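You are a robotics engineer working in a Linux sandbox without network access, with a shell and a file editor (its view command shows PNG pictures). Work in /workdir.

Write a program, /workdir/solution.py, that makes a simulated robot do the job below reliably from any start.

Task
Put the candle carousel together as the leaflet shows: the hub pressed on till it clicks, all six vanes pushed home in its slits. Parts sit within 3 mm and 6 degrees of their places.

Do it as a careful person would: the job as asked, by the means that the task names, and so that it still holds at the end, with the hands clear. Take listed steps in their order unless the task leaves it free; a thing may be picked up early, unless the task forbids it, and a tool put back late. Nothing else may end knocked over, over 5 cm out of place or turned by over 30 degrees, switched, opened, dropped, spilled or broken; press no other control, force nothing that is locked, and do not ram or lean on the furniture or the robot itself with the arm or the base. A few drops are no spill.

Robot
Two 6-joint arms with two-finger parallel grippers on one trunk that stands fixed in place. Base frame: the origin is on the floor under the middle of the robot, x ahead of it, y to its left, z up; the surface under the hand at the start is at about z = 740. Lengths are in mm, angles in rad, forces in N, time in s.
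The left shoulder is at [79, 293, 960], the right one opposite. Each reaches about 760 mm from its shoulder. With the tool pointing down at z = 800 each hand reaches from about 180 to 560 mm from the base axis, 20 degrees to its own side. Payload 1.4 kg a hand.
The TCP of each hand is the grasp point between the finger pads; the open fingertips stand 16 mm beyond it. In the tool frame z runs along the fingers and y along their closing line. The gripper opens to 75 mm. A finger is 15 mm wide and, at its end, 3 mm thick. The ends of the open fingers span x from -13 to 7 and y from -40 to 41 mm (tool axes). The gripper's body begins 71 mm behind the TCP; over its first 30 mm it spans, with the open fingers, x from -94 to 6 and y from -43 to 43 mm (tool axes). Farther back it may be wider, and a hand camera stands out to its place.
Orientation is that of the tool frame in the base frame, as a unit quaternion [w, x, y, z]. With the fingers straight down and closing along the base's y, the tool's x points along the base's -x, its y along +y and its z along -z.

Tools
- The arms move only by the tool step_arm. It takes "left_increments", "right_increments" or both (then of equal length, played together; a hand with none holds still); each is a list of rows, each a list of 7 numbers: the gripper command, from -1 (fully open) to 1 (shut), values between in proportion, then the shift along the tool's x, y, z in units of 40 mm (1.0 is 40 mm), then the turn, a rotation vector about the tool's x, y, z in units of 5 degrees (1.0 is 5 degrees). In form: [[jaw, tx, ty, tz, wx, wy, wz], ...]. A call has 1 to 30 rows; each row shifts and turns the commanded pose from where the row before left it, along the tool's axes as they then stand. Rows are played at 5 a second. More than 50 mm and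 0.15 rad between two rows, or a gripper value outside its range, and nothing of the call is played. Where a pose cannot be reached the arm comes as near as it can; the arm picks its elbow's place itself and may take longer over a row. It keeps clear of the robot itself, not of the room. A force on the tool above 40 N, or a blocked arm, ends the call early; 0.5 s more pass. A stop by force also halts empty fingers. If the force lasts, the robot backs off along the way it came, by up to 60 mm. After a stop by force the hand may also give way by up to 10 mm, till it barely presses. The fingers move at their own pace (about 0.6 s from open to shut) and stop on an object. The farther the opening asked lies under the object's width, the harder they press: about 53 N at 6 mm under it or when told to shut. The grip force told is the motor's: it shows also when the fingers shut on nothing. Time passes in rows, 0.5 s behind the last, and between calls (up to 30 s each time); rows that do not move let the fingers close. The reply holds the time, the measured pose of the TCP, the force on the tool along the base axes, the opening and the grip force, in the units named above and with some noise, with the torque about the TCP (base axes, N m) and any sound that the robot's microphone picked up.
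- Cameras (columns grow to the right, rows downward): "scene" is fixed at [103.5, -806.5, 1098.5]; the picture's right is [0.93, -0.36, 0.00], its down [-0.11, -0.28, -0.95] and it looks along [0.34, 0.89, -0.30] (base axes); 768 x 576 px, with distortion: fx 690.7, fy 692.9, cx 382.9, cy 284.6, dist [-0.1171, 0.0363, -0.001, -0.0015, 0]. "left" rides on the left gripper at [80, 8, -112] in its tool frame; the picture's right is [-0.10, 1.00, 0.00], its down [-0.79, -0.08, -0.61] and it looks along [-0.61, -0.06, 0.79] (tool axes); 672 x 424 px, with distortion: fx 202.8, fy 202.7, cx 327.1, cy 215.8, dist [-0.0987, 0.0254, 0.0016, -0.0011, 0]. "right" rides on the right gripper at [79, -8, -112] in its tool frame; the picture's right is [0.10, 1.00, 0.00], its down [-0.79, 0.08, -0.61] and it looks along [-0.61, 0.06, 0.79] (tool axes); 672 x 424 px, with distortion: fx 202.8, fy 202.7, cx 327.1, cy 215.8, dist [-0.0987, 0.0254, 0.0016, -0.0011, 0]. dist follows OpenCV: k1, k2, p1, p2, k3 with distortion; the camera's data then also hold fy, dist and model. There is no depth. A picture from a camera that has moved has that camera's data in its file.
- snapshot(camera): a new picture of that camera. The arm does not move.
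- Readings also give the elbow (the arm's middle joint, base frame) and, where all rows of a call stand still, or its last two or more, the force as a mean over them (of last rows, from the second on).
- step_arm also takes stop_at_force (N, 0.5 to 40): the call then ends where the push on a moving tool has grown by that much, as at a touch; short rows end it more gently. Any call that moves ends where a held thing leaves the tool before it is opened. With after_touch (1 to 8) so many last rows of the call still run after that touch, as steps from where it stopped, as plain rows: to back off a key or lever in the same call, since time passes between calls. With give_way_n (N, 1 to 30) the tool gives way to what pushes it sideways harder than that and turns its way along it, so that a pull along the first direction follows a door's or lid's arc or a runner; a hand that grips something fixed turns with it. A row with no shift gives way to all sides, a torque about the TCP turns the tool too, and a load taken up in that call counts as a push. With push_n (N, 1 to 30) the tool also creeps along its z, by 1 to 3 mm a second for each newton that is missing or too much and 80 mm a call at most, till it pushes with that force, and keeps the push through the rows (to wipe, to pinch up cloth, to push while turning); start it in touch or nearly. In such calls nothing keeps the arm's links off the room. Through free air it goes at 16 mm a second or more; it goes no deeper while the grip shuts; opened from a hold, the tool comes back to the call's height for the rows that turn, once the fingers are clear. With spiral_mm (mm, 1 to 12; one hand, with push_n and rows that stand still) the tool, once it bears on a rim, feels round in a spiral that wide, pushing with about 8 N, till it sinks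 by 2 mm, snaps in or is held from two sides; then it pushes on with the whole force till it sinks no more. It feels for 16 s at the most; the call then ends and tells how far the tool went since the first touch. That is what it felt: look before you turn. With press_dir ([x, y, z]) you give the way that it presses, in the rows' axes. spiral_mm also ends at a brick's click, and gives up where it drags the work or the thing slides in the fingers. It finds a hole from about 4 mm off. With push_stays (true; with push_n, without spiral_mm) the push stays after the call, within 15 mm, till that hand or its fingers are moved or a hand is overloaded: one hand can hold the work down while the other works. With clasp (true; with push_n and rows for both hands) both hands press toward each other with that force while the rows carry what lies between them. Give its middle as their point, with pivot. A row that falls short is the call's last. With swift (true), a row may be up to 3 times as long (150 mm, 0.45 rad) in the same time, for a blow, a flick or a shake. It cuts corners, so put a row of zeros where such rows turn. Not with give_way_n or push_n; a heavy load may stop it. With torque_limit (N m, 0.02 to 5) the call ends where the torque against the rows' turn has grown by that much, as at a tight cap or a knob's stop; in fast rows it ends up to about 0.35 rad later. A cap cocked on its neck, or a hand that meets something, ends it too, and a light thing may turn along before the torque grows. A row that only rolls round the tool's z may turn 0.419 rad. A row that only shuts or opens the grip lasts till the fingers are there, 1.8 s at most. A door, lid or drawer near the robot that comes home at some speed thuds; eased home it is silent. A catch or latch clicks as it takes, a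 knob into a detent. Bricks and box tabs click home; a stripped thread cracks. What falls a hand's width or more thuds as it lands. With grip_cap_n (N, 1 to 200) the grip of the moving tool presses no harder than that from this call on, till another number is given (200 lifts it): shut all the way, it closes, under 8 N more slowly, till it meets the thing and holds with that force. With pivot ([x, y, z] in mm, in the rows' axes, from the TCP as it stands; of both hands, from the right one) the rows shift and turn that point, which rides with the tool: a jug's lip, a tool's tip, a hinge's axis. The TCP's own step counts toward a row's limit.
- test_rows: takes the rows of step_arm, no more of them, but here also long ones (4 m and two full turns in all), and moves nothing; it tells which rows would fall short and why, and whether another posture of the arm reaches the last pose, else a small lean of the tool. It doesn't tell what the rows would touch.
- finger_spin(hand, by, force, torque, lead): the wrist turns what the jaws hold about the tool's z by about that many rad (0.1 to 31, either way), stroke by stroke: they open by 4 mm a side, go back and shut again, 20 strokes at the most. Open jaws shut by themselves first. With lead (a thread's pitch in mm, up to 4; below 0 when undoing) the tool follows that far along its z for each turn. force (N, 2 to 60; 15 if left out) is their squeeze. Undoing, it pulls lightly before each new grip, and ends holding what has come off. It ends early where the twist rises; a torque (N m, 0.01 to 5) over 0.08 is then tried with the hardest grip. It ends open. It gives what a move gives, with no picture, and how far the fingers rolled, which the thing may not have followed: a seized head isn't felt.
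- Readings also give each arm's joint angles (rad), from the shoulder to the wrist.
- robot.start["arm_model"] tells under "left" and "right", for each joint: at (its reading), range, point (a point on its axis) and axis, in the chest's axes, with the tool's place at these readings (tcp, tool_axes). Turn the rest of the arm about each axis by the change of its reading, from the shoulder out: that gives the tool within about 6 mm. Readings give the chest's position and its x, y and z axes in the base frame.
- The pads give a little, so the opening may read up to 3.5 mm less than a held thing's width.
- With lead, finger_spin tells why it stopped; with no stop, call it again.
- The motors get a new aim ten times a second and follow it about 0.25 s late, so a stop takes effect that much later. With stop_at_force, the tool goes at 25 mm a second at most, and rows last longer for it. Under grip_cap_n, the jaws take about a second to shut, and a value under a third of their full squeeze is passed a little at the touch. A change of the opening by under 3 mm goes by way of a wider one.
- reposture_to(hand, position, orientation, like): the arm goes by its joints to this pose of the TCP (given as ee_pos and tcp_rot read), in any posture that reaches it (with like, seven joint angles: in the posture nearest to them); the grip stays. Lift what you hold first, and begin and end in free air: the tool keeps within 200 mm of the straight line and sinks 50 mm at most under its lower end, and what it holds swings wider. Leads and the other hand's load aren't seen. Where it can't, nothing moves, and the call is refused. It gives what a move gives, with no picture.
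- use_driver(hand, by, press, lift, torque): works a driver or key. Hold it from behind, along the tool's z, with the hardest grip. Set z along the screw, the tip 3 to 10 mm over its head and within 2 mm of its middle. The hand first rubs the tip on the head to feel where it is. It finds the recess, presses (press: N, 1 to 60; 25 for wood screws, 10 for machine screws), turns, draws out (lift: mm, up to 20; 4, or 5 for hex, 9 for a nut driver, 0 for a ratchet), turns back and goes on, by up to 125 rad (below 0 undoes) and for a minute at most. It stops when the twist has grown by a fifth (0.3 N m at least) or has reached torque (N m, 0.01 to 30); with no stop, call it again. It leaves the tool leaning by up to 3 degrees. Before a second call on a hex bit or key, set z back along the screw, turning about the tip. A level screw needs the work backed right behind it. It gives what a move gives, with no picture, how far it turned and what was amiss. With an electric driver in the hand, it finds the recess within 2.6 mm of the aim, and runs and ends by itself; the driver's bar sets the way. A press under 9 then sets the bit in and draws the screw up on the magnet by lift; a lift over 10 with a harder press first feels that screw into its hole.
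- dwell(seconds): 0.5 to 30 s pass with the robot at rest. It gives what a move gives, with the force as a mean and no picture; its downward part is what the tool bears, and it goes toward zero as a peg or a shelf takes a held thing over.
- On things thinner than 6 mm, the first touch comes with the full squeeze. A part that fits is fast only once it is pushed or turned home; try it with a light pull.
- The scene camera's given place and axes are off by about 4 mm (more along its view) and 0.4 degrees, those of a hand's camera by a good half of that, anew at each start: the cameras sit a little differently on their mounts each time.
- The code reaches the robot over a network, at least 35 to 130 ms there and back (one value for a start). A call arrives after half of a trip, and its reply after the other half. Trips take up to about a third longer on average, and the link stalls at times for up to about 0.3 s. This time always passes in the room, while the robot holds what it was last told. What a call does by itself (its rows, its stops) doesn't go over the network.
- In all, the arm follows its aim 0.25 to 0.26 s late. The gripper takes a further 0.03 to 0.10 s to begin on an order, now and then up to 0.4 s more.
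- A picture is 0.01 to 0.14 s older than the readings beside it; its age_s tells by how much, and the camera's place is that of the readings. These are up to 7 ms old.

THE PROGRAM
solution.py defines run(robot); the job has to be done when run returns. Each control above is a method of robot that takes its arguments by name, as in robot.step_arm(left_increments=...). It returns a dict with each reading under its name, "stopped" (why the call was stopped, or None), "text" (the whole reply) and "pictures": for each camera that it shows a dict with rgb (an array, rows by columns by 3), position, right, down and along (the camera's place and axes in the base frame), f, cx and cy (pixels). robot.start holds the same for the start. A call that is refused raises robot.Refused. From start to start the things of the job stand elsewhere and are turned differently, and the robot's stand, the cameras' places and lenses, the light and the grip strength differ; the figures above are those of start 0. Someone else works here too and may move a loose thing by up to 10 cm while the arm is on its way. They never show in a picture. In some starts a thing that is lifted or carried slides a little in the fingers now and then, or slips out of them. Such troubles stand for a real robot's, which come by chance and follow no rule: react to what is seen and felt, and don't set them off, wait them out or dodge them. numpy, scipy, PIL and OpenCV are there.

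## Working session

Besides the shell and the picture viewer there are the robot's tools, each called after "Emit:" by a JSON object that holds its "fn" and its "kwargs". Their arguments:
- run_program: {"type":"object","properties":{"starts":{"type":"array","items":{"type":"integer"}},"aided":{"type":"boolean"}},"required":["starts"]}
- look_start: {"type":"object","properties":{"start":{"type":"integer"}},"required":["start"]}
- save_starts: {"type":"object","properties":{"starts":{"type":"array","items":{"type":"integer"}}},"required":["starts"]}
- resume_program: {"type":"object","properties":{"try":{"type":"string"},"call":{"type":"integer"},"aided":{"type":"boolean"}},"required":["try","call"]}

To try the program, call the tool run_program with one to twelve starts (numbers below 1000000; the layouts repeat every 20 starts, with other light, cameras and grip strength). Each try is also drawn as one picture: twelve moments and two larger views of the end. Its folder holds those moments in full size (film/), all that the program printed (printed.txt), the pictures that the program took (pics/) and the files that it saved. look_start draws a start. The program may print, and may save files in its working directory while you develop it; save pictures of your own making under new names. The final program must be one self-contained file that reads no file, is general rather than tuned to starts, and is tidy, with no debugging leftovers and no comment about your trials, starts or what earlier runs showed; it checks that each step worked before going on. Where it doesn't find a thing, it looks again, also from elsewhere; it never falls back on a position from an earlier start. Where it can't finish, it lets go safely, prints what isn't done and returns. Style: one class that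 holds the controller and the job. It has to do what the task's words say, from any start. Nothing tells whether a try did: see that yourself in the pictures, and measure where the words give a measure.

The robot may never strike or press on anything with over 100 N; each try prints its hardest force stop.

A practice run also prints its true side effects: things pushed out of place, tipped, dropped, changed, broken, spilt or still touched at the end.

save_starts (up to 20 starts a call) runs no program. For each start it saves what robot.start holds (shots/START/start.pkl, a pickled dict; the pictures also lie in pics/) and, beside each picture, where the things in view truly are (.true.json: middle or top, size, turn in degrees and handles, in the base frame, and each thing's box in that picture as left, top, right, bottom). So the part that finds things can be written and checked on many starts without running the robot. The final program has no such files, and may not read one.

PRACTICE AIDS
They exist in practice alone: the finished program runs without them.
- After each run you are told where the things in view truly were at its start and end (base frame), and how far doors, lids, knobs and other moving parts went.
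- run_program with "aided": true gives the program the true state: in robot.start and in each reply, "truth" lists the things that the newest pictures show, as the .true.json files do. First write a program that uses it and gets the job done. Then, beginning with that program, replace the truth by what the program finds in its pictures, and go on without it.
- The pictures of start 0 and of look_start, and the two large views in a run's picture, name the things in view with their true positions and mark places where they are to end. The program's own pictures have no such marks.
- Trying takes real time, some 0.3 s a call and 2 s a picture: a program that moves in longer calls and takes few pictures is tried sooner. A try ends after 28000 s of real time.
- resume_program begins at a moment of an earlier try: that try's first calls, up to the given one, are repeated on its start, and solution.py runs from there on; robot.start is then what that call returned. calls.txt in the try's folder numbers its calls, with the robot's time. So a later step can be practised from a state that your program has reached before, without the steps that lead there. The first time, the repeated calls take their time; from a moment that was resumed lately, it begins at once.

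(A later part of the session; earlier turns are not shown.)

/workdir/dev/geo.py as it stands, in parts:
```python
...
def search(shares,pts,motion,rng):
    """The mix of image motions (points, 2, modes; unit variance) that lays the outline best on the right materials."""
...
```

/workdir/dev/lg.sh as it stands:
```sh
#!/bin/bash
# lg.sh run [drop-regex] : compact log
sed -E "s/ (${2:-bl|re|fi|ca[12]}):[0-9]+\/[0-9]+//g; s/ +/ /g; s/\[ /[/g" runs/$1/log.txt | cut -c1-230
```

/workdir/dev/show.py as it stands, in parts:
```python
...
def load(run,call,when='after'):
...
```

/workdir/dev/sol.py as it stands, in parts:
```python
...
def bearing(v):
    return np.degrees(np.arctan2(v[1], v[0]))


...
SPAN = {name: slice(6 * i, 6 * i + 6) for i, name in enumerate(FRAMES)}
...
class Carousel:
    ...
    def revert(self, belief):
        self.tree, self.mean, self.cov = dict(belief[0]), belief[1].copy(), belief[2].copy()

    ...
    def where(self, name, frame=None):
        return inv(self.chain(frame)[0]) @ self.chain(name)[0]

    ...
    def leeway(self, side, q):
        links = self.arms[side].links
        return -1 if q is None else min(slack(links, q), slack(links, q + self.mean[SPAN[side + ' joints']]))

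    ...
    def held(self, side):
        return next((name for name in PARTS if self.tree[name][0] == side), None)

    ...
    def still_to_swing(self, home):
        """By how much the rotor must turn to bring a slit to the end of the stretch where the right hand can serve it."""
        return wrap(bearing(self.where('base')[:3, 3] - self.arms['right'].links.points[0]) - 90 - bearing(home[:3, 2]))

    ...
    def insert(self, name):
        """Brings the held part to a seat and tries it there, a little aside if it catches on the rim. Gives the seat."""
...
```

Emit:
{"fn": "run_program", "kwargs": {"starts": [112,113,114,115,116,117,118,119,120,121,122,123]}}

```text
start 112: the program ran to its end; ended at 1949 s after 609 calls; force stops 0; side effects: cc vane1 on the floor; picture: runs/017_start112/film.png
truly, at the start (base frame, mm): carousel base middle [435.0, 67.0, 758.0], turned -94.0 degrees; tree spindle middle [423.0, 350.0, 834.0], turned -116.0 degrees; carousel arch middle [477.0, 278.0, 824.0], turned -116.0 degrees; finial middle [292.0, 309.0, 773.0], turned -116.0 degrees; small candle middle [343.0, 412.0, 780.0], turned -116.0 degrees; small candle middle [317.0, 361.0, 780.0], turned -116.0 degrees; carousel vane middle [353.0, -216.0, 762.0], turned -59.0 degrees; carousel vane middle [404.0, -311.0, 762.0], turned -62.0 degrees; carousel vane middle [408.0, -186.0, 762.0], turned -61.0 degrees; carousel vane middle [462.0, -279.0, 762.0], turned -58.0 degrees; carousel vane middle [463.0, -155.0, 762.0], turned -63.0 degrees; carousel vane middle [517.0, -248.0, 762.0], turned -60.0 degrees; slotted hub middle [370.0, 276.0, 774.0], turned -116.0 degrees; carousel parts block middle [392.0, 321.0, 751.0], turned -116.0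 degrees; vane rest middle [436.0, -235.0, 750.0], turned -61.0 degrees
truly, at the end (base frame, mm): carousel base middle [447.0, -11.0, 758.0], turned -87.0 degrees; tree spindle middle [336.0, -462.0, 770.0], turned 117.0 degrees; carousel arch middle [327.0, -442.0, 766.0], turned 24.0 degrees; finial middle [292.0, 309.0, 773.0], turned -116.0 degrees; small candle middle [383.0, -15.0, 794.0], turned 167.0 degrees; small candle middle [511.0, -7.0, 794.0], turned 84.0 degrees; carousel vane middle [449.0, -319.0, 765.0], turned -174.0 degrees; carousel vane middle [267.0, -368.0, 742.0], turned -11.0 degrees; carousel vane middle [462.0, -281.0, 762.0], turned -58.0 degrees; carousel vane middle [396.0, -329.0, 750.0], turned -140.0 degrees; carousel vane middle [517.0, -251.0, 762.0], turned -60.0 degrees; slotted hub middle [372.0, -542.0, 765.0], turned 26.0 degrees; carousel parts block middle [392.0, 321.0, 751.0], turned -116.0 degrees; vane rest middle [436.0, -238.0, 750.0], turned -61.0 degrees
Looking again: the right hand cannot reach that far.
Looking again: the base cannot be found.
Looking again: the base cannot be found.
Looking again: the base cannot be found.
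Looking again: the base cannot be found.
Looking again: the base cannot be found.
Looking again: the left arm was stopped: stopped in row 1 (right hand): the held thing left the tool; the commanded pose is now the measured one.
Looking again: the base cannot be found.
Looking again: the base cannot be found.
Looking again: the base cannot be found.
Looking again: the base cannot be found.
Looking again: the base cannot be found.
Looking again: the base cannot be found.
Not done: vane 1, vane 2, vane 3, vane 4, vane 5, vane 6, finial.
calls 609 sim 1949.3 real 3855

start 113: the program ran to its end; ended at 1131 s after 654 calls; force stops 0; side effects: none; picture: runs/017_start113/film.png
truly, at the start (base frame, mm): carousel base middle [432.0, 20.0, 758.0], turned -77.0 degrees; tree spindle middle [502.0, 273.0, 834.0], turned -92.0 degrees; carousel arch middle [581.0, 231.0, 824.0], turned -92.0 degrees; finial middle [399.0, 182.0, 773.0], turned -92.0 degrees; small candle middle [403.0, 296.0, 780.0], turned -92.0 degrees; small candle middle [401.0, 239.0, 780.0], turned -92.0 degrees; carousel vane middle [475.0, -169.0, 762.0], turned -123.0 degrees; carousel vane middle [412.0, -257.0, 762.0], turned -126.0 degrees; carousel vane middle [527.0, -205.0, 762.0], turned -125.0 degrees; carousel vane middle [467.0, -295.0, 762.0], turned -122.0 degrees; carousel vane middle [578.0, -241.0, 762.0], turned -127.0 degrees; carousel vane middle [519.0, -331.0, 762.0], turned -124.0 degrees; slotted hub middle [484.0, 184.0, 774.0], turned -92.0 degrees; carousel parts block middle [486.0, 234.0, 751.0], turned -92.0 degrees; vane rest middle [495.0, -252.0, 750.0], turned -125.0 degrees
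truly, at the end (base frame, mm): carousel base middle [432.0, 20.0, 758.0], turned -78.0 degrees; tree spindle middle [436.0, 22.0, 835.0], turned 115.0 degrees; carousel arch middle [435.0, 21.0, 824.0], turned -78.0 degrees; finial middle [399.0, 182.0, 773.0], turned -91.0 degrees; small candle middle [369.0, 6.0, 794.0], turned -102.0 degrees; small candle middle [494.0, 35.0, 794.0], turned 157.0 degrees; carousel vane middle [387.0, 29.0, 922.0], turned 173.0 degrees; carousel vane middle [495.0, 17.0, 916.0], turned -8.0 degrees; carousel vane middle [418.0, 72.0, 919.0], turned 113.0 degrees; carousel vane middle [462.0, -25.0, 919.0], turned -67.0 degrees; carousel vane middle [472.0, 66.0, 917.0], turned 53.0 degrees; carousel vane middle [523.0, -330.0, 762.0], turned -123.0 degrees; slotted hub middle [440.0, 23.0, 923.0], turned 115.0 degrees; vane rest middle [495.0, -252.0, 750.0], turned -125.0 degrees; carousel parts block middle [485.0, 235.0, 751.0], turned -91.0 degrees
Looking again: the vane 6 does not go in.
Looking again: the vane 6 cannot be brought to its place.
Looking again: the vane 6 cannot be brought to its place.
Looking again: the vane 6 cannot be brought to its place.
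Looking again: the vane 6 cannot be brought to its place.
Looking again: the vane 6 cannot be brought to its place.
Leaving: the right arm was stopped: stopped in row 2 (right hand): the held thing left the tool; the commanded pose is now the measured one.
Not done: vane 1, vane 2, vane 3, vane 4, vane 5, vane 6, finial.
calls 654 sim 1130.8 real 2371

start 114: the program ran to its end; ended at 1146 s after 655 calls; force stops 0; side effects: none; picture: runs/017_start114/film.png
truly, at the start (base frame, mm): carousel base middle [435.0, 61.0, 758.0], turned -88.0 degrees; tree spindle middle [471.0, 337.0, 834.0], turned -111.0 degrees; carousel arch middle [532.0, 271.0, 824.0], turned -111.0 degrees; finial middle [344.0, 284.0, 773.0], turned -111.0 degrees; small candle middle [384.0, 391.0, 780.0], turned -111.0 degrees; small candle middle [364.0, 338.0, 780.0], turned -111.0 degrees; carousel vane middle [436.0, -133.0, 762.0], turned -78.0 degrees; carousel vane middle [454.0, -240.0, 762.0], turned -81.0 degrees; carousel vane middle [498.0, -122.0, 762.0], turned -80.0 degrees; carousel vane middle [519.0, -227.0, 762.0], turned -77.0 degrees; carousel vane middle [559.0, -110.0, 762.0], turned -82.0 degrees; carousel vane middle [581.0, -216.0, 762.0], turned -79.0 degrees; slotted hub middle [425.0, 258.0, 774.0], turned -111.0 degrees; carousel parts block middle [443.0, 305.0, 751.0], turned -111.0 degrees; vane rest middle [508.0, -177.0, 750.0], turned -80.0 degrees
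truly, at the end (base frame, mm): carousel base middle [435.0, 61.0, 758.0], turned -88.0 degrees; tree spindle middle [438.0, 61.0, 835.0], turned 113.0 degrees; carousel arch middle [438.0, 61.0, 824.0], turned 92.0 degrees; finial middle [344.0, 284.0, 773.0], turned -111.0 degrees; small candle middle [371.0, 59.0, 794.0], turned 166.0 degrees; small candle middle [499.0, 62.0, 794.0], turned 106.0 degrees; carousel vane middle [389.0, 70.0, 921.0], turned 171.0 degrees; carousel vane middle [495.0, 54.0, 917.0], turned -9.0 degrees; carousel vane middle [423.0, 112.0, 919.0], turned 111.0 degrees; carousel vane middle [462.0, 12.0, 919.0], turned -70.0 degrees; carousel vane middle [476.0, 104.0, 917.0], turned 51.0 degrees; carousel vane middle [582.0, -216.0, 762.0], turned -76.0 degrees; slotted hub middle [442.0, 62.0, 923.0], turned 173.0 degrees; carousel parts block middle [443.0, 305.0, 751.0], turned -111.0 degrees; vane rest middle [508.0, -177.0, 750.0], turned -80.0 degrees
Looking again: the right hand cannot reach that far.
Looking again: the vane 6 cannot be brought to its place.
Looking again: the vane 6 cannot be brought to its place.
Looking again: the vane 6 cannot be brought to its place.
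Looking again: the vane 6 cannot be brought to its place.
Looking again: the vane 6 cannot be brought to its place.
Not done: vane 1, vane 2, vane 3, vane 4, vane 5, vane 6, finial.
calls 655 sim 1145.6 real 2414

start 115: the program ran to its end; ended at 860 s after 511 calls; force stops 0; side effects: none; picture: runs/017_start115/film.png
truly, at the start (base frame, mm): carousel base middle [428.0, 36.0, 758.0], turned -102.0 degrees; tree spindle middle [447.0, 294.0, 834.0], turned -98.0 degrees; carousel arch middle [521.0, 244.0, 824.0], turned -98.0 degrees; finial middle [336.0, 213.0, 773.0], turned -98.0 degrees; small candle middle [351.0, 327.0, 780.0], turned -98.0 degrees; small candle middle [343.0, 271.0, 780.0], turned -98.0 degrees; carousel vane middle [341.0, -150.0, 762.0], turned -107.0 degrees; carousel vane middle [303.0, -251.0, 762.0], turned -110.0 degrees; carousel vane middle [400.0, -170.0, 762.0], turned -109.0 degrees; carousel vane middle [366.0, -273.0, 762.0], turned -106.0 degrees; carousel vane middle [459.0, -191.0, 762.0], turned -111.0 degrees; carousel vane middle [425.0, -294.0, 762.0], turned -108.0 degrees; slotted hub middle [421.0, 207.0, 774.0], turned -98.0 degrees; vane rest middle [381.0, -224.0, 750.0], turned -109.0 degrees; carousel parts block middle [427.0, 256.0, 751.0], turned -98.0 degrees
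truly, at the end (base frame, mm): carousel base middle [429.0, 35.0, 758.0], turned -102.0 degrees; tree spindle middle [429.0, 36.0, 835.0], turned 131.0 degrees; carousel arch middle [429.0, 36.0, 824.0], turned 78.0 degrees; finial middle [336.0, 213.0, 773.0], turned -98.0 degrees; small candle middle [366.0, 48.0, 794.0], turned 158.0 degrees; small candle middle [491.0, 22.0, 794.0], turned -152.0 degrees; carousel vane middle [376.0, 28.0, 920.0], turned -172.0 degrees; carousel vane middle [481.0, 45.0, 919.0], turned 8.0 degrees; carousel vane middle [395.0, 78.0, 919.0], turned 128.0 degrees; carousel vane middle [464.0, -4.0, 921.0], turned -49.0 degrees; carousel vane middle [448.0, 86.0, 919.0], turned 68.0 degrees; carousel vane middle [449.0, -295.0, 750.0], turned -176.0 degrees; slotted hub middle [429.0, 37.0, 923.0], turned 131.0 degrees; vane rest middle [381.0, -224.0, 750.0], turned -109.0 degrees; carousel parts block middle [427.0, 256.0, 751.0], turned -98.0 degrees
Looking again: the right arm was stopped: stopped in row 9 (right hand): the held thing left the tool; the commanded pose is now the measured one.
Looking again: the vane 6 is lost.
Looking again: the vane 6 is lost.
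Looking again: the vane 6 is lost.
Looking again: the vane 6 is lost.
Looking again: the vane 6 is lost.
Not done: vane 1, vane 2, vane 3, vane 4, vane 5, vane 6, finial.
calls 511 sim 860.5 real 1772

start 116: the program ran to its end; ended at 1155 s after 688 calls; force stops 0; side effects: none; picture: runs/017_start116/film.png
truly, at the start (base frame, mm): carousel base middle [394.0, 53.0, 758.0], turned -80.0 degrees; tree spindle middle [516.0, 322.0, 834.0], turned -101.0 degrees; carousel arch middle [587.0, 268.0, 824.0], turned -101.0 degrees; finial middle [400.0, 248.0, 773.0], turned -101.0 degrees; small candle middle [422.0, 361.0, 780.0], turned -101.0 degrees; small candle middle [411.0, 305.0, 780.0], turned -101.0 degrees; carousel vane middle [321.0, -211.0, 762.0], turned -79.0 degrees; carousel vane middle [336.0, -318.0, 762.0], turned -82.0 degrees; carousel vane middle [383.0, -202.0, 762.0], turned -81.0 degrees; carousel vane middle [402.0, -308.0, 762.0], turned -78.0 degrees; carousel vane middle [445.0, -192.0, 762.0], turned -83.0 degrees; carousel vane middle [464.0, -299.0, 762.0], turned -80.0 degrees; slotted hub middle [484.0, 237.0, 774.0], turned -101.0 degrees; vane rest middle [392.0, -257.0, 750.0], turned -81.0 degrees; carousel parts block middle [494.0, 286.0, 751.0], turned -101.0 degrees
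truly, at the end (base frame, mm): carousel base middle [394.0, 53.0, 758.0], turned -80.0 degrees; tree spindle middle [394.0, 53.0, 835.0], turned 129.0 degrees; carousel arch middle [395.0, 53.0, 824.0], turned -80.0 degrees; finial middle [394.0, 53.0, 946.0], turned -128.0 degrees; small candle middle [331.0, 43.0, 794.0], turned -139.0 degrees; small candle middle [457.0, 65.0, 794.0], turned 150.0 degrees; carousel vane middle [341.0, 46.0, 919.0], turned -174.0 degrees; carousel vane middle [447.0, 59.0, 920.0], turned 6.0 degrees; carousel vane middle [362.0, 95.0, 919.0], turned 126.0 degrees; carousel vane middle [426.0, 10.0, 919.0], turned -54.0 degrees; carousel vane middle [415.0, 102.0, 920.0], turned 66.0 degrees; carousel vane middle [373.0, 4.0, 919.0], turned -114.0 degrees; slotted hub middle [394.0, 53.0, 923.0], turned 128.0 degrees; vane rest middle [392.0, -257.0, 750.0], turned -81.0 degrees; carousel parts block middle [494.0, 286.0, 751.0], turned -101.0 degrees
The carousel is together.
calls 688 sim 1154.5 real 2301

start 117: the program ran to its end; ended at 873 s after 513 calls; force stops 0; side effects: none; picture: runs/017_start117/film.png
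truly, at the start (base frame, mm): carousel base middle [430.0, 8.0, 758.0], turned -90.0 degrees; tree spindle middle [497.0, 301.0, 834.0], turned -73.0 degrees; carousel arch middle [585.0, 286.0, 824.0], turned -73.0 degrees; finial middle [428.0, 181.0, 773.0], turned -73.0 degrees; small candle middle [395.0, 291.0, 780.0], turned -73.0 degrees; small candle middle [412.0, 237.0, 780.0], turned -73.0 degrees; carousel vane middle [455.0, -184.0, 762.0], turned -81.0 degrees; carousel vane middle [466.0, -291.0, 762.0], turned -84.0 degrees; carousel vane middle [517.0, -176.0, 762.0], turned -83.0 degrees; carousel vane middle [532.0, -283.0, 762.0], turned -80.0 degrees; carousel vane middle [579.0, -168.0, 762.0], turned -85.0 degrees; carousel vane middle [594.0, -275.0, 762.0], turned -82.0 degrees; slotted hub middle [508.0, 211.0, 774.0], turned -73.0 degrees; carousel parts block middle [494.0, 259.0, 751.0], turned -73.0 degrees; vane rest middle [524.0, -232.0, 750.0], turned -83.0 degrees
truly, at the end (base frame, mm): carousel base middle [430.0, 8.0, 758.0], turned -90.0 degrees; tree spindle middle [434.0, 8.0, 835.0], turned -6.0 degrees; carousel arch middle [433.0, 8.0, 824.0], turned -90.0 degrees; finial middle [428.0, 181.0, 773.0], turned -73.0 degrees; small candle middle [366.0, 8.0, 794.0], turned -86.0 degrees; small candle middle [493.0, 8.0, 794.0], turned 171.0 degrees; carousel vane middle [470.0, 51.0, 917.0], turned 52.0 degrees; carousel vane middle [466.0, -291.0, 762.0], turned -84.0 degrees; carousel vane middle [490.0, 1.0, 917.0], turned -8.0 degrees; carousel vane middle [532.0, -283.0, 762.0], turned -80.0 degrees; carousel vane middle [459.0, -41.0, 918.0], turned -68.0 degrees; carousel vane middle [594.0, -275.0, 762.0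], turned -82.0 degrees; slotted hub middle [438.0, 8.0, 923.0], turned -6.0 degrees; carousel parts block middle [494.0, 259.0, 751.0], turned -73.0 degrees; vane rest middle [524.0, -232.0, 750.0], turned -83.0 degrees
Looking again: the vane 4 is not where it was.
Looking again: the vane 4 is not where it was.
Looking again: the vane 4 cannot be brought to its place.
Looking again: the vane 4 cannot be brought to its place.
Looking again: the vane 4 cannot be brought to its place.
Looking again: the vane 4 cannot be brought to its place.
Not done: vane 1, vane 2, vane 3, vane 4, vane 5, vane 6, finial.
calls 513 sim 873.0 real 1765

start 118: the program ran to its end; ended at 1188 s after 651 calls; force stops 0; side effects: none; picture: runs/017_start118/film.png
truly, at the start (base frame, mm): carousel base middle [471.0, 61.0, 758.0], turned -97.0 degrees; tree spindle middle [502.0, 315.0, 834.0], turned -92.0 degrees; carousel arch middle [581.0, 272.0, 824.0], turned -92.0 degrees; finial middle [399.0, 223.0, 773.0], turned -92.0 degrees; small candle middle [403.0, 338.0, 780.0], turned -92.0 degrees; small candle middle [401.0, 281.0, 780.0], turned -92.0 degrees; carousel vane middle [353.0, -177.0, 762.0], turned -81.0 degrees; carousel vane middle [364.0, -285.0, 762.0], turned -84.0 degrees; carousel vane middle [415.0, -170.0, 762.0], turned -83.0 degrees; carousel vane middle [431.0, -277.0, 762.0], turned -80.0 degrees; carousel vane middle [477.0, -162.0, 762.0], turned -85.0 degrees; carousel vane middle [493.0, -269.0, 762.0], turned -82.0 degrees; slotted hub middle [484.0, 225.0, 774.0], turned -92.0 degrees; carousel parts block middle [486.0, 275.0, 751.0], turned -92.0 degrees; vane rest middle [422.0, -226.0, 750.0], turned -83.0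 degrees
truly, at the end (base frame, mm): carousel base middle [471.0, 61.0, 758.0], turned -97.0 degrees; tree spindle middle [471.0, 61.0, 835.0], turned 122.0 degrees; carousel arch middle [471.0, 61.0, 824.0], turned -97.0 degrees; finial middle [471.0, 61.0, 946.0], turned -105.0 degrees; small candle middle [408.0, 70.0, 794.0], turned -67.0 degrees; small candle middle [535.0, 53.0, 794.0], turned 174.0 degrees; carousel vane middle [418.0, 61.0, 919.0], turned -180.0 degrees; carousel vane middle [524.0, 62.0, 920.0], turned 0.0 degrees; carousel vane middle [444.0, 108.0, 919.0], turned 120.0 degrees; carousel vane middle [498.0, 16.0, 920.0], turned -60.0 degrees; carousel vane middle [497.0, 108.0, 919.0], turned 60.0 degrees; carousel vane middle [445.0, 14.0, 919.0], turned -120.0 degrees; slotted hub middle [471.0, 61.0, 923.0], turned 122.0 degrees; vane rest middle [422.0, -226.0, 750.0], turned -83.0 degrees; carousel parts block middle [485.0, 276.0, 751.0], turned -91.0 degrees
Looking again: the right hand cannot reach its place.
Looking again: the right hand cannot reach its place.
Looking again: the right hand cannot reach its place.
Looking again: the right hand cannot reach its place.
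Looking again: the right hand cannot reach its place.
Looking again: the right hand cannot reach its place.
The carousel is together.
calls 651 sim 1187.5 real 2279

start 119: the program ran to its end; ended at 1448 s after 901 calls; force stops 0; side effects: none; picture: runs/017_start119/film.png
truly, at the start (base frame, mm): carousel base middle [446.0, 19.0, 758.0], turned -81.0 degrees; tree spindle middle [414.0, 322.0, 834.0], turned -124.0 degrees; carousel arch middle [458.0, 245.0, 824.0], turned -124.0 degrees; finial middle [278.0, 299.0, 773.0], turned -124.0 degrees; small candle middle [342.0, 395.0, 780.0], turned -124.0 degrees; small candle middle [310.0, 347.0, 780.0], turned -124.0 degrees; carousel vane middle [361.0, -227.0, 762.0], turned -67.0 degrees; carousel vane middle [399.0, -329.0, 762.0], turned -70.0 degrees; carousel vane middle [420.0, -205.0, 762.0], turned -69.0 degrees; carousel vane middle [461.0, -304.0, 762.0], turned -66.0 degrees; carousel vane middle [478.0, -182.0, 762.0], turned -71.0 degrees; carousel vane middle [519.0, -282.0, 762.0], turned -68.0 degrees; slotted hub middle [351.0, 256.0, 774.0], turned -124.0 degrees; vane rest middle [440.0, -257.0, 750.0], turned -69.0 degrees; carousel parts block middle [379.0, 298.0, 751.0], turned -124.0 degrees
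truly, at the end (base frame, mm): carousel base middle [446.0, 19.0, 758.0], turned -81.0 degrees; tree spindle middle [446.0, 19.0, 835.0], turned 109.0 degrees; carousel arch middle [446.0, 19.0, 824.0], turned 99.0 degrees; finial middle [445.0, 19.0, 946.0], turned 139.0 degrees; small candle middle [383.0, 8.0, 794.0], turned 149.0 degrees; small candle middle [509.0, 29.0, 794.0], turned 74.0 degrees; carousel vane middle [394.0, 31.0, 919.0], turned 166.0 degrees; carousel vane middle [497.0, 7.0, 919.0], turned -13.0 degrees; carousel vane middle [429.0, 70.0, 919.0], turned 106.0 degrees; carousel vane middle [461.0, -32.0, 919.0], turned -73.0 degrees; carousel vane middle [481.0, 58.0, 919.0], turned 47.0 degrees; carousel vane middle [409.0, -20.0, 919.0], turned -134.0 degrees; slotted hub middle [445.0, 19.0, 923.0], turned 49.0 degrees; carousel parts block middle [379.0, 298.0, 751.0], turned -124.0 degrees; vane rest middle [440.0, -257.0, 750.0], turned -69.0 degrees
Looking again: the right hand cannot reach that far.
The carousel is together.
calls 901 sim 1448.1 real 2786

start 120: the program ran to its end; ended at 1095 s after 652 calls; force stops 0; side effects: none; picture: runs/017_start120/film.png
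truly, at the start (base frame, mm): carousel base middle [414.0, 26.0, 758.0], turned -96.0 degrees; tree spindle middle [408.0, 312.0, 834.0], turned -98.0 degrees; carousel arch middle [482.0, 261.0, 824.0], turned -98.0 degrees; finial middle [296.0, 232.0, 773.0], turned -98.0 degrees; small candle middle [312.0, 346.0, 780.0], turned -98.0 degrees; small candle middle [304.0, 289.0, 780.0], turned -98.0 degrees; carousel vane middle [355.0, -182.0, 762.0], turned -99.0 degrees; carousel vane middle [332.0, -288.0, 762.0], turned -102.0 degrees; carousel vane middle [417.0, -194.0, 762.0], turned -101.0 degrees; carousel vane middle [398.0, -301.0, 762.0], turned -98.0 degrees; carousel vane middle [478.0, -206.0, 762.0], turned -103.0 degrees; carousel vane middle [460.0, -313.0, 762.0], turned -100.0 degrees; slotted hub middle [381.0, 225.0, 774.0], turned -98.0 degrees; carousel parts block middle [388.0, 274.0, 751.0], turned -98.0 degrees; vane rest middle [406.0, -250.0, 750.0], turned -101.0 degrees; candle carousel leaflet middle [724.0, -43.0, 873.0], turned -98.0 degrees
truly, at the end (base frame, mm): carousel base middle [414.0, 26.0, 758.0], turned -96.0 degrees; tree spindle middle [418.0, 26.0, 835.0], turned 49.0 degrees; carousel arch middle [417.0, 26.0, 824.0], turned 84.0 degrees; finial middle [296.0, 232.0, 773.0], turned -98.0 degrees; small candle middle [350.0, 33.0, 794.0], turned 159.0 degrees; small candle middle [477.0, 19.0, 794.0], turned -146.0 degrees; carousel vane middle [407.0, 78.0, 920.0], turned 106.0 degrees; carousel vane middle [438.0, -25.0, 918.0], turned -74.0 degrees; carousel vane middle [459.0, 65.0, 917.0], turned 47.0 degrees; carousel vane middle [399.0, -301.0, 762.0], turned -98.0 degrees; carousel vane middle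 [475.0, 13.0, 916.0], turned -14.0 degrees; carousel vane middle [460.0, -313.0, 762.0], turned -100.0 degrees; slotted hub middle [423.0, 26.0, 923.0], turned 49.0 degrees; carousel parts block middle [388.0, 274.0, 751.0], turned -98.0 degrees; vane rest middle [406.0, -250.0, 750.0], turned -101.0 degrees
Looking again: the vane 5 does not go in.
Looking again: the vane 5 cannot be brought to its place.
Looking again: the vane 5 cannot be brought to its place.
Looking again: the vane 5 cannot be brought to its place.
Looking again: the vane 5 cannot be brought to its place.
Looking again: the vane 5 cannot be brought to its place.
Not done: vane 1, vane 2, vane 3, vane 4, vane 5, vane 6, finial.
calls 652 sim 1094.7 real 2234

start 121: the program ran to its end; ended at 1191 s after 650 calls; force stops 0; side effects: none; picture: runs/017_start121/film.png
truly, at the start (base frame, mm): carousel base middle [466.0, 33.0, 758.0], turned -108.0 degrees; tree spindle middle [393.0, 345.0, 834.0], turned -77.0 degrees; carousel arch middle [480.0, 324.0, 824.0], turned -77.0 degrees; finial middle [317.0, 231.0, 773.0], turned -77.0 degrees; small candle middle [291.0, 343.0, 780.0], turned -77.0 degrees; small candle middle [304.0, 287.0, 780.0], turned -77.0 degrees; carousel vane middle [385.0, -170.0, 762.0], turned -111.0 degrees; carousel vane middle [341.0, -269.0, 762.0], turned -114.0 degrees; carousel vane middle [442.0, -194.0, 762.0], turned -113.0 degrees; carousel vane middle [403.0, -294.0, 762.0], turned -110.0 degrees; carousel vane middle [500.0, -218.0, 762.0], turned -115.0 degrees; carousel vane middle [461.0, -318.0, 762.0], turned -112.0 degrees; slotted hub middle [398.0, 254.0, 774.0], turned -77.0 degrees; vane rest middle [421.0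, -246.0, 750.0], turned -113.0 degrees; carousel parts block middle [387.0, 303.0, 751.0], turned -77.0 degrees
truly, at the end (base frame, mm): carousel base middle [466.0, 33.0, 758.0], turned -108.0 degrees; tree spindle middle [466.0, 32.0, 835.0], turned 119.0 degrees; carousel arch middle [466.0, 32.0, 824.0], turned -108.0 degrees; finial middle [466.0, 32.0, 946.0], turned -77.0 degrees; small candle middle [405.0, 52.0, 794.0], turned -138.0 degrees; small candle middle [527.0, 13.0, 794.0], turned -112.0 degrees; carousel vane middle [413.0, 35.0, 919.0], turned 176.0 degrees; carousel vane middle [519.0, 29.0, 919.0], turned -4.0 degrees; carousel vane middle [442.0, 80.0, 919.0], turned 116.0 degrees; carousel vane middle [490.0, -15.0, 919.0], turned -64.0 degrees; carousel vane middle [495.0, 77.0, 919.0], turned 56.0 degrees; carousel vane middle [437.0, -12.0, 919.0], turned -124.0 degrees; slotted hub middle [466.0, 32.0, 923.0], turned 178.0 degrees; carousel parts block middle [387.0, 303.0, 751.0], turned -77.0 degrees; vane rest middle [421.0, -246.0, 750.0], turned -113.0 degrees
The carousel is together.
calls 650 sim 1190.8 real 2261

start 122: the program ran to its end; ended at 902 s after 492 calls; force stops 0; side effects: none; picture: runs/017_start122/film.png
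truly, at the start (base frame, mm): carousel base middle [429.0, 68.0, 758.0], turned -79.0 degrees; tree spindle middle [500.0, 349.0, 834.0], turned -96.0 degrees; carousel arch middle [575.0, 301.0, 824.0], turned -96.0 degrees; finial middle [390.0, 265.0, 773.0], turned -96.0 degrees; small candle middle [402.0, 380.0, 780.0], turned -96.0 degrees; small candle middle [396.0, 323.0, 780.0], turned -96.0 degrees; carousel vane middle [383.0, -172.0, 762.0], turned -115.0 degrees; carousel vane middle [332.0, -267.0, 762.0], turned -118.0 degrees; carousel vane middle [439.0, -200.0, 762.0], turned -117.0 degrees; carousel vane middle [392.0, -297.0, 762.0], turned -114.0 degrees; carousel vane middle [494.0, -229.0, 762.0], turned -119.0 degrees; carousel vane middle [447.0, -326.0, 762.0], turned -116.0 degrees; slotted hub middle [475.0, 261.0, 774.0], turned -96.0 degrees; vane rest middle [413.0, -251.0, 750.0], turned -117.0 degrees; carousel parts block middle [481.0, 311.0, 751.0], turned -96.0 degrees
truly, at the end (base frame, mm): carousel base middle [429.0, 68.0, 758.0], turned -79.0 degrees; tree spindle middle [431.0, 69.0, 835.0], turned 116.0 degrees; carousel arch middle [431.0, 69.0, 824.0], turned -79.0 degrees; finial middle [390.0, 266.0, 773.0], turned -96.0 degrees; small candle middle [366.0, 55.0, 794.0], turned -120.0 degrees; small candle middle [492.0, 80.0, 794.0], turned 121.0 degrees; carousel vane middle [379.0, 74.0, 920.0], turned 174.0 degrees; carousel vane middle [486.0, 65.0, 918.0], turned -5.0 degrees; carousel vane middle [410.0, 118.0, 919.0], turned 115.0 degrees; carousel vane middle [456.0, 22.0, 919.0], turned -65.0 degrees; carousel vane middle [464.0, 114.0, 918.0], turned 54.0 degrees; carousel vane middle [448.0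, -325.0, 762.0], turned -115.0 degrees; slotted hub middle [433.0, 70.0, 923.0], turned 117.0 degrees; vane rest middle [413.0, -251.0, 750.0], turned -117.0 degrees; carousel parts block middle [480.0, 312.0, 751.0], turned -96.0 degrees
Looking again: the right hand cannot reach that far.
Looking again: the vane 6 cannot be brought to its place.
Looking again: the vane 6 cannot be brought to its place.
Looking again: the vane 6 cannot be brought to its place.
Looking again: the vane 6 cannot be brought to its place.
Looking again: the vane 6 cannot be brought to its place.
Not done: vane 1, vane 2, vane 3, vane 4, vane 5, vane 6, finial.
calls 492 sim 901.5 real 1891

start 123: the program ran to its end; ended at 953 s after 541 calls; force stops 0; side effects: none; picture: runs/017_start123/film.png
truly, at the start (base frame, mm): carousel base middle [449.0, 48.0, 758.0], turned -81.0 degrees; tree spindle middle [393.0, 324.0, 834.0], turned -80.0 degrees; carousel arch middle [479.0, 299.0, 824.0], turned -80.0 degrees; finial middle [312.0, 212.0, 773.0], turned -80.0 degrees; small candle middle [291.0, 325.0, 780.0], turned -80.0 degrees; small candle middle [301.0, 269.0, 780.0], turned -80.0 degrees; carousel vane middle [414.0, -162.0, 762.0], turned -102.0 degrees; carousel vane middle [385.0, -266.0, 762.0], turned -105.0 degrees; carousel vane middle [474.0, -177.0, 762.0], turned -104.0 degrees; carousel vane middle [450.0, -282.0, 762.0], turned -101.0 degrees; carousel vane middle [535.0, -193.0, 762.0], turned -106.0 degrees; carousel vane middle [510.0, -298.0, 762.0], turned -103.0 degrees; slotted hub middle [394.0, 233.0, 774.0], turned -80.0 degrees; carousel parts block middle [385.0, 282.0, 751.0], turned -80.0 degrees; vane rest middle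 [460.0, -232.0, 750.0], turned -104.0 degrees
truly, at the end (base frame, mm): carousel base middle [449.0, 48.0, 758.0], turned -81.0 degrees; tree spindle middle [451.0, 49.0, 835.0], turned 117.0 degrees; carousel arch middle [451.0, 49.0, 824.0], turned -81.0 degrees; finial middle [312.0, 212.0, 773.0], turned -80.0 degrees; small candle middle [386.0, 38.0, 794.0], turned 155.0 degrees; small candle middle [511.0, 58.0, 794.0], turned -110.0 degrees; carousel vane middle [400.0, 54.0, 921.0], turned 174.0 degrees; carousel vane middle [507.0, 45.0, 918.0], turned -6.0 degrees; carousel vane middle [430.0, 99.0, 919.0], turned 114.0 degrees; carousel vane middle [477.0, 0.0, 918.0], turned -66.0 degrees; carousel vane middle [484.0, 94.0, 918.0], turned 54.0 degrees; carousel vane middle [511.0, -298.0, 762.0], turned -103.0 degrees; slotted hub middle [454.0, 50.0, 923.0], turned 117.0 degrees; carousel parts block middle [385.0, 282.0, 751.0], turned -80.0 degrees; vane rest middle [460.0, -232.0, 750.0], turned -104.0 degrees
Looking again: the right hand cannot reach that far.
Looking again: the vane 6 cannot be brought to its place.
Looking again: the vane 6 cannot be brought to its place.
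Looking again: the vane 6 cannot be brought to its place.
Looking again: the vane 6 cannot be brought to its place.
Looking again: the vane 6 cannot be brought to its place.
Not done: vane 1, vane 2, vane 3, vane 4, vane 5, vane 6, finial.
calls 541 sim 952.9 real 2000
```

```bash
cd /workdir; cat > dev/lr.sh <<'E'
#!/bin/bash
# lr.sh run from to [drop] : log lines in a call range
dev/lg.sh $1 "${4:-bl|re|fi|ca[12]|le|ri|ba|ar|sp}" | awk -v a=$2 -v b=$3 '{split($1,x,"["); if (x[2]+0>=a && x[2]+0<=b) print}' | cut -c1-${W:-170}
E
chmod +x dev/lr.sh; for r in 112 114 117 122; do echo "== $r"; k=$(grep -m1 TROUBLE runs/017_start$r/log.txt | sed -E 's/^\[([0-9]+).*/\1/'); dev/lr.sh 017_start$r $((k-14)) $((k+8)) | grep -v RECOVER; done
```

```text
== 112
[429 t732] steer 2 [0.4 -1. -0.8] 0.5deg
[430 t732] look r hu:40/76 va3:24/86 va4:96/89 va6:13/87 | va4 [69.8 -5.2 183.6]
[431 t732] look l hu:95/90 va1:62/90 va2:54/92 va3:24/93 va4:12/47 va6:12/91 | va4 [69.8 -5.2 183.6]
[437 t740] steer 6 [0.3 -0.4 -0.2] 0.1deg
[439 t744] look r hu:49/61 va3:34/90 va4:90/88 | va4 [59. -3.8 185.8]
[440 t744] look l hu:95/89 va1:63/88 va2:57/91 va3:20/91 va6:12/91 | va4 [59.1 -4. 185.8]
[440 t744] watch vane 4 [-1. 0.7 9.2 -5.6 3.9 0.2] hub [-1.3 9.3] 
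[442 t750] look r hu:47/78 va3:34/89 va4:84/88 va6:14/87 | va4 [50.6 -6.6 185.5]
[443 t750] look l hu:93/86 va1:63/91 va2:52/90 va3:19/89 va6:12/90 | va4 [50.5 -6.7 185.4]
[443 t750] watch vane 4 [-0.7 1. 2.8 -0.6 0.9 -0.6] hub [-2.6 9.1] 
[443 t750] TROUBLE the right hand cannot reach that far
[444 t754] ===== recover real 1598
[448 t762] travel right [266.2 -340.5 1025.2] head -3 lean 14 leeway 0.23
[449 t765] travel left [353.8 208.2 1020.5] head -16 lean 18 leeway 0.38
[450 t765] look l hu:43/7 va1:54/47 va2:27/62 va6:14/91 LOST:ba LOST:ca1 LOST:sp LOST:ar LOST:hu | va4 [419.8 -121.2 281. ]
[450 t765] find base False 
[451 t782] travel left [379.9 128.6 1020.3] head -25 lean 18 leeway 0.34
== 114
[614 t1080] look l hu:87/83 va1:54/75 va2:33/84 va3:59/90 va4:34/89 va5:15/90 va6:29/73 | va6 [47.4 -31.8 188.4]
[614 t1080] watch vane 6 [-3.2 1.7 12.4 -0.4 1.7 -0.1] hub [-3.3 8.2] 
[617 t1085] steer 2 [-0.2 0.7 0.8] 0.5deg
[618 t1085] look r hu:62/71 va1:12/72 va5:33/88 va6:75/89 | va6 [54.8 -43.9 184.4]
[619 t1085] look l hu:80/89 va1:56/75 va2:35/86 va3:58/90 va4:30/85 va5:16/89 va6:41/82 | va6 [54.8 -44. 184.7]
[628 t1097] steer 9 [0.8 1. 2.1] 0.2deg
[628 t1097] TROUBLE the right hand cannot reach that far
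[629 t1098] ===== recover real 2341
[630 t1103] travel right [267.9 -338.5 1027.9] head 2 lean 15 leeway 0.21
[631 t1106] travel left [351.9 208.4 1019.4] head -16 lean 19 leeway 0.34
[632 t1106] look l hu:32/84 va1:34/87 va2:20/93 va3:34/76 | va6 [396.5 -156.8 284.2]
[632 t1106] ===== place vane 6 real 2354
[632 t1106] TROUBLE the vane 6 cannot be brought to its place
[632 t1106] ===== recover real 2354
[633 t1108] travel left [349.9 209.7 1020.2] head -15 lean 18 leeway 0.32
[634 t1108] look l hu:32/80 va1:31/89 va2:18/92 va3:33/84 | va6 [396.4 -156.7 284.2]
[634 t1108] ===== place vane 6 real 2359
[634 t1108] TROUBLE the vane 6 cannot be brought to its place
[634 t1108] ===== recover real 2359
[635 t1111] travel left [350. 209.6 1020.5] head -15 lean 18 leeway 0.32
[636 t1111] look l hu:32/83 va1:32/88 va2:18/92 va3:33/81 | va6 [396.4 -156.7 284.2]
[636 t1111] ===== place vane 6 real 2364
[636 t1111] TROUBLE the vane 6 cannot be brought to its place
[636 t1111] ===== recover real 2364
== 117
[455 t757] look l hu:100/77 va1:61/89 va2:42/82 va3:18/91 va4:32/53 va5:14/70 | va4 [64.9 -19.1 184.7]
[460 t764] steer 5 [-0.3 -0.1 -0.3] 0.2deg
[462 t768] look r hu:71/78 va3:46/89 va4:63/88 | va4 [56.7 -15.4 184.4]
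[463 t768] look l hu:99/79 va1:61/89 va2:43/84 va3:17/90 va4:22/61 | va4 [56.9 -15.4 184.6]
[463 t768] watch vane 4 [0.9 0.8 10.1 0.1 -0.4 0. ] hub [-1.5 7.4] 
[465 t774] look r hu:72/78 va1:13/53 va3:48/90 va4:57/88 | va4 [52. -14.3 183.9]
[466 t774] look l hu:100/79 va1:60/88 va2:42/83 va3:17/86 va4:23/53 | va4 [51.9 -14.4 183.7]
[466 t774] watch vane 4 [1.1 0.1 4.1 -1.2 -0. -0. ] hub [-0.8 6.9] 
[468 t781] look r hu:71/69 va1:12/74 va3:52/88 va4:54/89 | va4 [47.1 -14.2 184.5]
[469 t781] look l hu:102/80 va1:59/88 va2:41/88 va3:16/84 va4:21/32 LOST:va4 | va4 [47. -14.4 184.3]
[469 t781] TROUBLE the vane 4 is not where it was
[470 t786] ===== recover real 1596
[471 t790] travel right [270. -342.4 1032.2] head -1 lean 15 leeway 0.21
[472 t794] travel left [350.7 211.2 1019.5] head -13 lean 18 leeway 0.36
[473 t794] look l hu:62/84 va1:18/69 va3:13/85 | va4 [347.4 -145.7 285.4]
[473 t794] ===== place vane 4 real 1610
[474 t799] travel right [386.3 -85.7 931.6] head -10 lean 33 leeway 0.79
[475 t799] look r hu:86/73 va3:30/77 va4:70/91 va6:21/90 | va4 [76.3 -35.7 183.9]
[476 t810] travel left [476.7 98.4 1013.6] head -16 lean 20 leeway 0.19
[477 t810] look l hu:99/81 va1:58/90 va2:40/87 va3:17/82 va4:46/68 va5:15/91 | va4 [76.5 -36.2 184.4]
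== 122
[454 t842] look r hu:58/75 va5:40/87 va6:70/91 | va6 [-45. 36.3 186.1]
[455 t842] look l hu:73/90 va1:53/87 va2:55/89 va3:50/88 va4:42/93 va5:19/90 va6:12/74 | va6 [-44.9 36.6 186.5]
[455 t842] watch vane 6 [-4.9 -3.2 13. -0.7 2.5 2.2] hub [1.7 -9.2] 
[458 t848] steer 2 [0.2 -0.1 0.8] 0.3deg
[459 t848] look r hu:60/63 va5:33/88 va6:74/91 | va6 [-53.9 46.7 184.1]
[460 t848] look l hu:70/89 va1:44/84 va2:54/91 va3:52/87 va4:43/90 va5:16/87 va6:24/81 | va6 [-53.9 46.8 184.5]
[465 t854] steer 5 [0.4 0.4 0.4] 0.1deg
[467 t858] look r hu:55/65 va5:42/89 va6:67/90 | va6 [-45.2 33.3 184.2]
[468 t858] look l hu:67/90 va1:54/89 va2:51/90 va3:52/87 va4:41/92 va5:16/85 va6:15/73 | va6 [-45.1 33.6 184.6]
[468 t858] watch vane 6 [0.6 0.2 9.3 -4.5 2.5 0. ] hub [0.6 -8. ] 
[468 t858] TROUBLE the right hand cannot reach that far
[469 t862] ===== recover real 1816
[470 t866] travel right [270. -344.4 1026.1] head 0 lean 14 leeway 0.21
[471 t870] travel left [350.4 210.5 1021. ] head -17 lean 18 leeway 0.34
[472 t870] look l hu:47/80 va1:40/89 va2:25/91 va3:39/78 va5:19/89 | va6 [-367.2 213.4 282. ]
[472 t870] ===== place vane 6 real 1831
[472 t870] TROUBLE the vane 6 cannot be brought to its place
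[472 t870] ===== recover real 1831
[473 t872] travel left [350.2 210. 1021. ] head -16 lean 18 leeway 0.35
[474 t872] look l hu:47/81 va1:42/89 va2:24/91 va3:39/73 va5:19/89 | va6 [-367.2 213.5 282. ]
[474 t872] ===== place vane 6 real 1836
[474 t872] TROUBLE the vane 6 cannot be brought to its place
[474 t872] ===== recover real 1836
[475 t874] travel left [350.1 209.6 1019.8] head -16 lean 18 leeway 0.35
[476 t874] look l hu:43/85 va1:41/89 va2:23/90 va3:36/69 va5:19/90 | va6 [-367.2 213.5 282. ]
[476 t874] ===== place vane 6 real 1841
[476 t874] TROUBLE the vane 6 cannot be brought to its place
[476 t874] ===== recover real 1841
```

```bash
cd /workdir; export OMP_NUM_THREADS=1; cat > /tmp/lw.py <<'E'
import sys,pickle,glob,re; sys.path.insert(0,'/workdir/dev')
from sol import *; import show
np.set_printoptions(precision=2,suppress=True,linewidth=200)
for r,k in ((112,443),(114,619),(122,468),(123,0),(119,0),(113,0),(120,0),(117,477)):
    run=f'runs/017_start{r}'; log=open(run+'/log.txt').read()
    if not k:
        k=int(re.search(r'\[(\d+) t\d+\] +TROUBLE',log).group(1)); k=max(int(f[-8:-4]) for f in glob.glob(run+'/lk_*') if int(f[-8:-4])<=k)
    c=show.ck(sorted(glob.glob(f'{run}/ck_*.pkl'))[0]); d=pickle.load(open(f'{run}/lk_{k:04d}.pkl','rb')); c.revert(d['after']); c.arms=d['arms']
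    a=c.arms['right']; T=c.where('right'); n=c.held('right')
    print(r,k,a.q,'off',c.mean[SPAN['right joints']],f"lee {c.leeway('right',a.q):.2f} vane head {bearing(c.where(n)[:3,2]):.0f} swing {c.still_to_swing(c.where(n)):.0f} tool head {bearing(T[:3,2]):.0f} lean {np.degrees(np.arccos(-T[2,2])):.0f}")
print(a.links.limits.T)
E
python3 /tmp/lw.py; cat > dev/vs.py <<'E'
# per-vane history from vision
import re,sys,numpy as np
for run in sys.argv[1:]:
    out=''; on=False
    for l in open(f'/workdir/runs/{run}/log.txt'):
        m=re.search(r'===== (\w+) ?(\w+ ?\d?)?',l)
        if m:
            on=m.group(1) in('place','finish') and 'vane' in l
            if m.group(1)=='place' and on: out+=f'\n {l.split()[0][1:]} v{m.group(2).strip()[-1]}:'
        if not on: continue
        f=lambda s:[float(x) for x in s.split()]
        m=re.search(r'watch vane \d \[(.*?)\] hub \[(.*?)\]',l)
        if m: v,h=f(m.group(1)),f(m.group(2)); out+=f' {v[2]:.1f}({h[0]:.0f},{h[1]:.0f})'
        if re.search(r'steer',l) and not out.endswith(('|',':')): out+=' |'
        m=re.search(r'DONE vane \d \[(.*?)\]',l)
        if m: out+=f' => {f(m.group(1))[2]:.1f}'
        if 'TROUBLE' in l: out+=' T'
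    print('==',run,re.sub(r'(\n \d+ v\d: T)+','\n T..',out))
E
python3 dev/vs.py 017_start1{12,13,14,15,16,17,18,19,20,21,22,23}
```

```text
112 443 [ 0.98  1.05  0.63  1.49  2.33 -0.06] off [-0.    0.01 -0.    0.03  0.02 -0.05] lee 0.02 vane head -111 swing 66 tool head -38 lean 44
114 619 [0.99 0.79 1.01 1.3  2.2  0.16] off [-0.01  0.01 -0.    0.06 -0.03 -0.09] lee 0.18 vane head -128 swing 81 tool head -36 lean 34
122 468 [ 0.92  0.9   0.82  1.4   2.12 -0.14] off [-0.01  0.   -0.   -0.05  0.02 -0.  ] lee 0.13 vane head -121 swing 75 tool head -32 lean 33
123 512 [ 0.87  0.85  0.92  1.29  2.11 -0.32] off [-0.    0.   -0.   -0.03  0.    0.03] lee 0.25 vane head -117 swing 69 tool head -29 lean 32
119 653 [ 0.87  0.88  0.84  1.42  2.09 -0.07] off [-0.    0.01  0.    0.03  0.01  0.07] lee 0.09 vane head -132 swing 82 tool head -44 lean 31
113 629 [ 0.89  0.71  1.16  1.24  2.13 -0.1 ] off [-0.    0.    0.   -0.01  0.02 -0.02] lee 0.30 vane head -125 swing 77 tool head -36 lean 34
120 620 [0.91 0.74 1.1  1.35 2.07 0.02] off [-0.    0.   -0.   -0.02  0.05  0.04] lee 0.19 vane head -132 swing 85 tool head -41 lean 32
117 477 [ 0.83  0.31  1.76  0.72  2.03 -0.38] off [ 0.01 -0.01  0.    0.02  0.02 -0.01] lee 0.79 vane head -118 swing 67 tool head -11 lean 33
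[[-2.58 -1.54  0.03 -1.54  0.03 -2.06]
 [ 3.02  2.06  3.05  1.54  3.11  2.06]]
== 017_start112 
 308 v1: 6.6(-2,0) 0.4(-3,1) => 0.7
 342 v2: 7.5(-1,5) 0.6(-2,4) => 0.4
 384 v3: 8.6(-2,8) 2.3(-1,8) 1.1(-4,8) => 0.4
 419 v4: 9.2(-1,9) 2.8(-3,9) T
== 017_start113 
 261 v1: 6.7(1,1) 0.2(1,3) => 0.2
 297 v2: 9.0(1,-5) 6.7(1,-9) | 12.1(0,-8) 6.7(-0,-7) 2.9(-0,-7) 0.8(0,-8) => 0.0
 361 v3: 10.4(0,-8) 5.0(-0,-7) 1.0(-0,-8) => -0.6
 403 v4: 12.1(1,-8) | 12.9(1,-9) | 11.1(1,-8) 8.7(0,-8) 6.5(-0,-8) 4.2(0,-8) 2.1(1,-8) => 1.4
 470 v5: 12.3(2,-9) | 10.9(1,-8) 6.7(1,-8) 2.1(1,-7) 0.1(1,-7) => 0.3
 533 v6: 13.1(2,-9) | 11.5(1,-8) 9.7(1,-8) 7.6(1,-8) 5.6(0,-8) | 13.4(1,-8) | 13.1(1,-9) | 12.3(2,-9) | 12.8(2,-9) T
 T..
== 017_start114 
 266 v1: 5.1(-2,-0) 0.0(-3,-2) => 0.8
 311 v2: 7.6(-2,2) 5.1(-5,4) | 12.6(-2,9) | 9.3(-1,7) 5.1(-2,8) 2.8(-4,7) => 0.7
 393 v3: 12.1(-2,8) 7.5(-2,7) 4.0(-1,8) 1.3(-2,10) => 0.3
 436 v4: 9.5(-1,8) 4.7(-1,8) 0.4(-1,8) => 0.2
 477 v5: 7.1(-1,4) 5.6(-3,8) | 12.7(-2,8) | 8.5(-1,8) 4.1(-1,8) -0.1(-0,8) => 0.3
 540 v6: 11.4(-6,6) | 11.6(-3,8) | 8.2(-1,7) 6.1(-3,10) | 12.5(-3,8) | 12.4(-3,8) | T
 T..
== 017_start115 
 301 v1: 5.5(1,-0) 0.1(4,2) => 0.4
 334 v2: 8.4(1,-2) 2.3(2,-3) 0.2(2,-2) => 0.3
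 377 v3: 8.0(1,-8) 0.8(1,-8) => -0.1
 410 v4: 10.6(2,-6) 6.0(3,-9) 1.5(2,-8) => 0.5
 454 v5: 8.3(2,-6) 1.8(1,-8) => 0.5
 T..
== 017_start116 
 301 v1: 3.6(-0,-0) -0.0(-4,-1) => 1.0
 336 v2: 6.7(-1,0) 0.1(-2,1) => 0.3
 369 v3: 12.4(-2,7) 6.6(-0,8) 3.7(-2,8) -0.0(-2,8) => 0.6
 408 v4: 8.7(-1,7) 6.0(-2,9) | 12.8(-2,8) | 9.5(-0,8) 6.1(-1,8) 2.0(-1,8) => 1.1
 477 v5: 9.3(-1,7) 5.0(-2,8) 1.1(-3,7) => 0.4
 530 v6: 6.8(-2,1) 0.1(-1,2) => 0.5
== 017_start117 
 295 v1: 6.3(-1,-1) 0.3(-3,-2) => 0.8
 330 v2: 6.0(-1,2) 4.3(-3,6) | 12.6(-2,9) | 9.3(-0,8) 6.5(-1,8) 3.6(-1,8) 1.4(-1,9) => -0.1
 406 v3: 10.7(-2,9) 5.8(-1,8) 1.3(-1,8) => 0.4
 448 v4: 10.1(-2,7) 4.1(-1,7) T
 473 v4: 9.7(-1,7) T
 T..
== 017_start118 
 249 v1: 5.5(-1,-0) 0.2(-1,-3) => 0.9
 285 v2: 12.4(-4,4) 12.2(-7,7) | 7.1(-0,8) 0.7(-1,7) => 1.4
 334 v3: 7.5(-0,8) 1.2(-1,9) => -0.1
 369 v4: 10.4(-2,9) 7.2(-2,9) 3.6(-1,9) 1.1(-0,8) => -0.0
 409 v5: 8.8(-1,8) 3.5(-0,9) 0.2(-1,9) => -0.2
 444 v6: 12.7(-7,5) | 5.7(-0,1) 0.7(-2,4) => 0.5
== 017_start119 
 292 v1: 3.9(1,-1) 2.9(5,-4) 1.9(9,-4) => 0.9
 337 v2: 5.6(0,-2) 4.9(4,-8) | 13.4(1,-10) | 9.5(0,-9) 5.7(0,-9) 2.3(1,-9) 1.2(1,-11) => 0.6
 416 v3: 9.0(1,-9) 5.1(1,-9) 0.9(1,-9) => 0.1
 465 v4: 10.5(1,-9) 5.0(0,-9) 0.8(1,-8) => 0.6
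 514 v5: 10.8(1,-8) 7.4(2,-9) 4.1(2,-9) 0.0(3,-8) => 0.6
 580 v6: 8.2(1,-5) 7.0(2,-9) | 13.4(2,-9) | 10.1(1,-8) 7.2(1,-9) 4.6(1,-9) 1.8(1,-8) T
== 017_start120 
 332 v1: 5.7(1,1) 0.3(4,2) => 0.8
 374 v2: 7.9(1,-2) 0.7(2,-2) => 0.6
 416 v3: 9.8(1,-6) 7.7(2,-9) 4.0(2,-8) 1.7(1,-8) => 0.4
 456 v4: 9.7(2,-9) 5.4(1,-8) 1.3(1,-8) => 0.1
 500 v5: 10.4(1,-5) 5.9(2,-8) 4.1(2,-9) | 9.5(2,-7) 5.7(2,-8) 4.5(2,-11) | 11.1(1,-8) 7.6(1,-8) 4.2(1,-7) 3.8(3,-7) | 13.3(1,-8) 9.3(2,-8) 6.9(1,-8) 5.3(2,-9) | 13.1(2,-9) | 13.0(2,-9) T
 T..
== 017_start121 
 254 v1: 13.3(-4,-7) | 11.8(-1,-8) 8.7(-1,-9) 4.9(-1,-8) 1.3(-1,-9) => 1.1
 314 v2: 5.0(-0,1) 0.1(-2,1) => 0.5
 352 v3: 7.9(-2,8) 0.1(-1,9) => 0.1
 386 v4: 7.9(-1,8) -0.0(-1,8) => -0.5
 426 v5: 6.5(-1,4) -0.6(-1,6) => -0.6
 460 v6: 6.2(-1,1) -0.8(-2,1) => 0.5
== 017_start122 
 229 v1: 6.6(1,-1) 0.1(3,-2) => 0.5
 271 v2: 3.9(0,-1) 0.2(1,-2) => 0.1
 309 v3: 11.7(1,-9) 5.9(0,-8) 1.5(0,-8) => 0.8
 347 v4: 10.2(1,-8) 5.5(0,-8) 3.0(0,-8) 0.9(1,-9) => -0.1
 383 v5: 10.2(0,-9) 6.4(1,-9) 2.6(1,-8) 0.6(2,-9) => -0.1
 422 v6: 7.3(0,-7) 6.0(1,-10) | 13.0(2,-9) | 9.3(1,-8) T
 T..
== 017_start123 
 253 v1: 5.2(1,1) 0.0(3,2) => 0.4
 291 v2: 6.2(0,-2) 3.2(3,-4) 2.0(4,-6) => 1.4
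 339 v3: 9.6(1,-8) 5.1(0,-8) 0.9(0,-7) => 0.2
 373 v4: 11.7(2,-8) 7.5(1,-9) 3.0(0,-9) 0.6(1,-9) => -0.0
 411 v5: 12.5(1,-8) 7.4(1,-7) 4.5(1,-8) 1.2(1,-8) => 1.8
 456 v6: 12.9(2,-8) 12.6(4,-9) | 12.4(2,-9) | 11.1(2,-8) 6.3(1,-8) T
 T..
```

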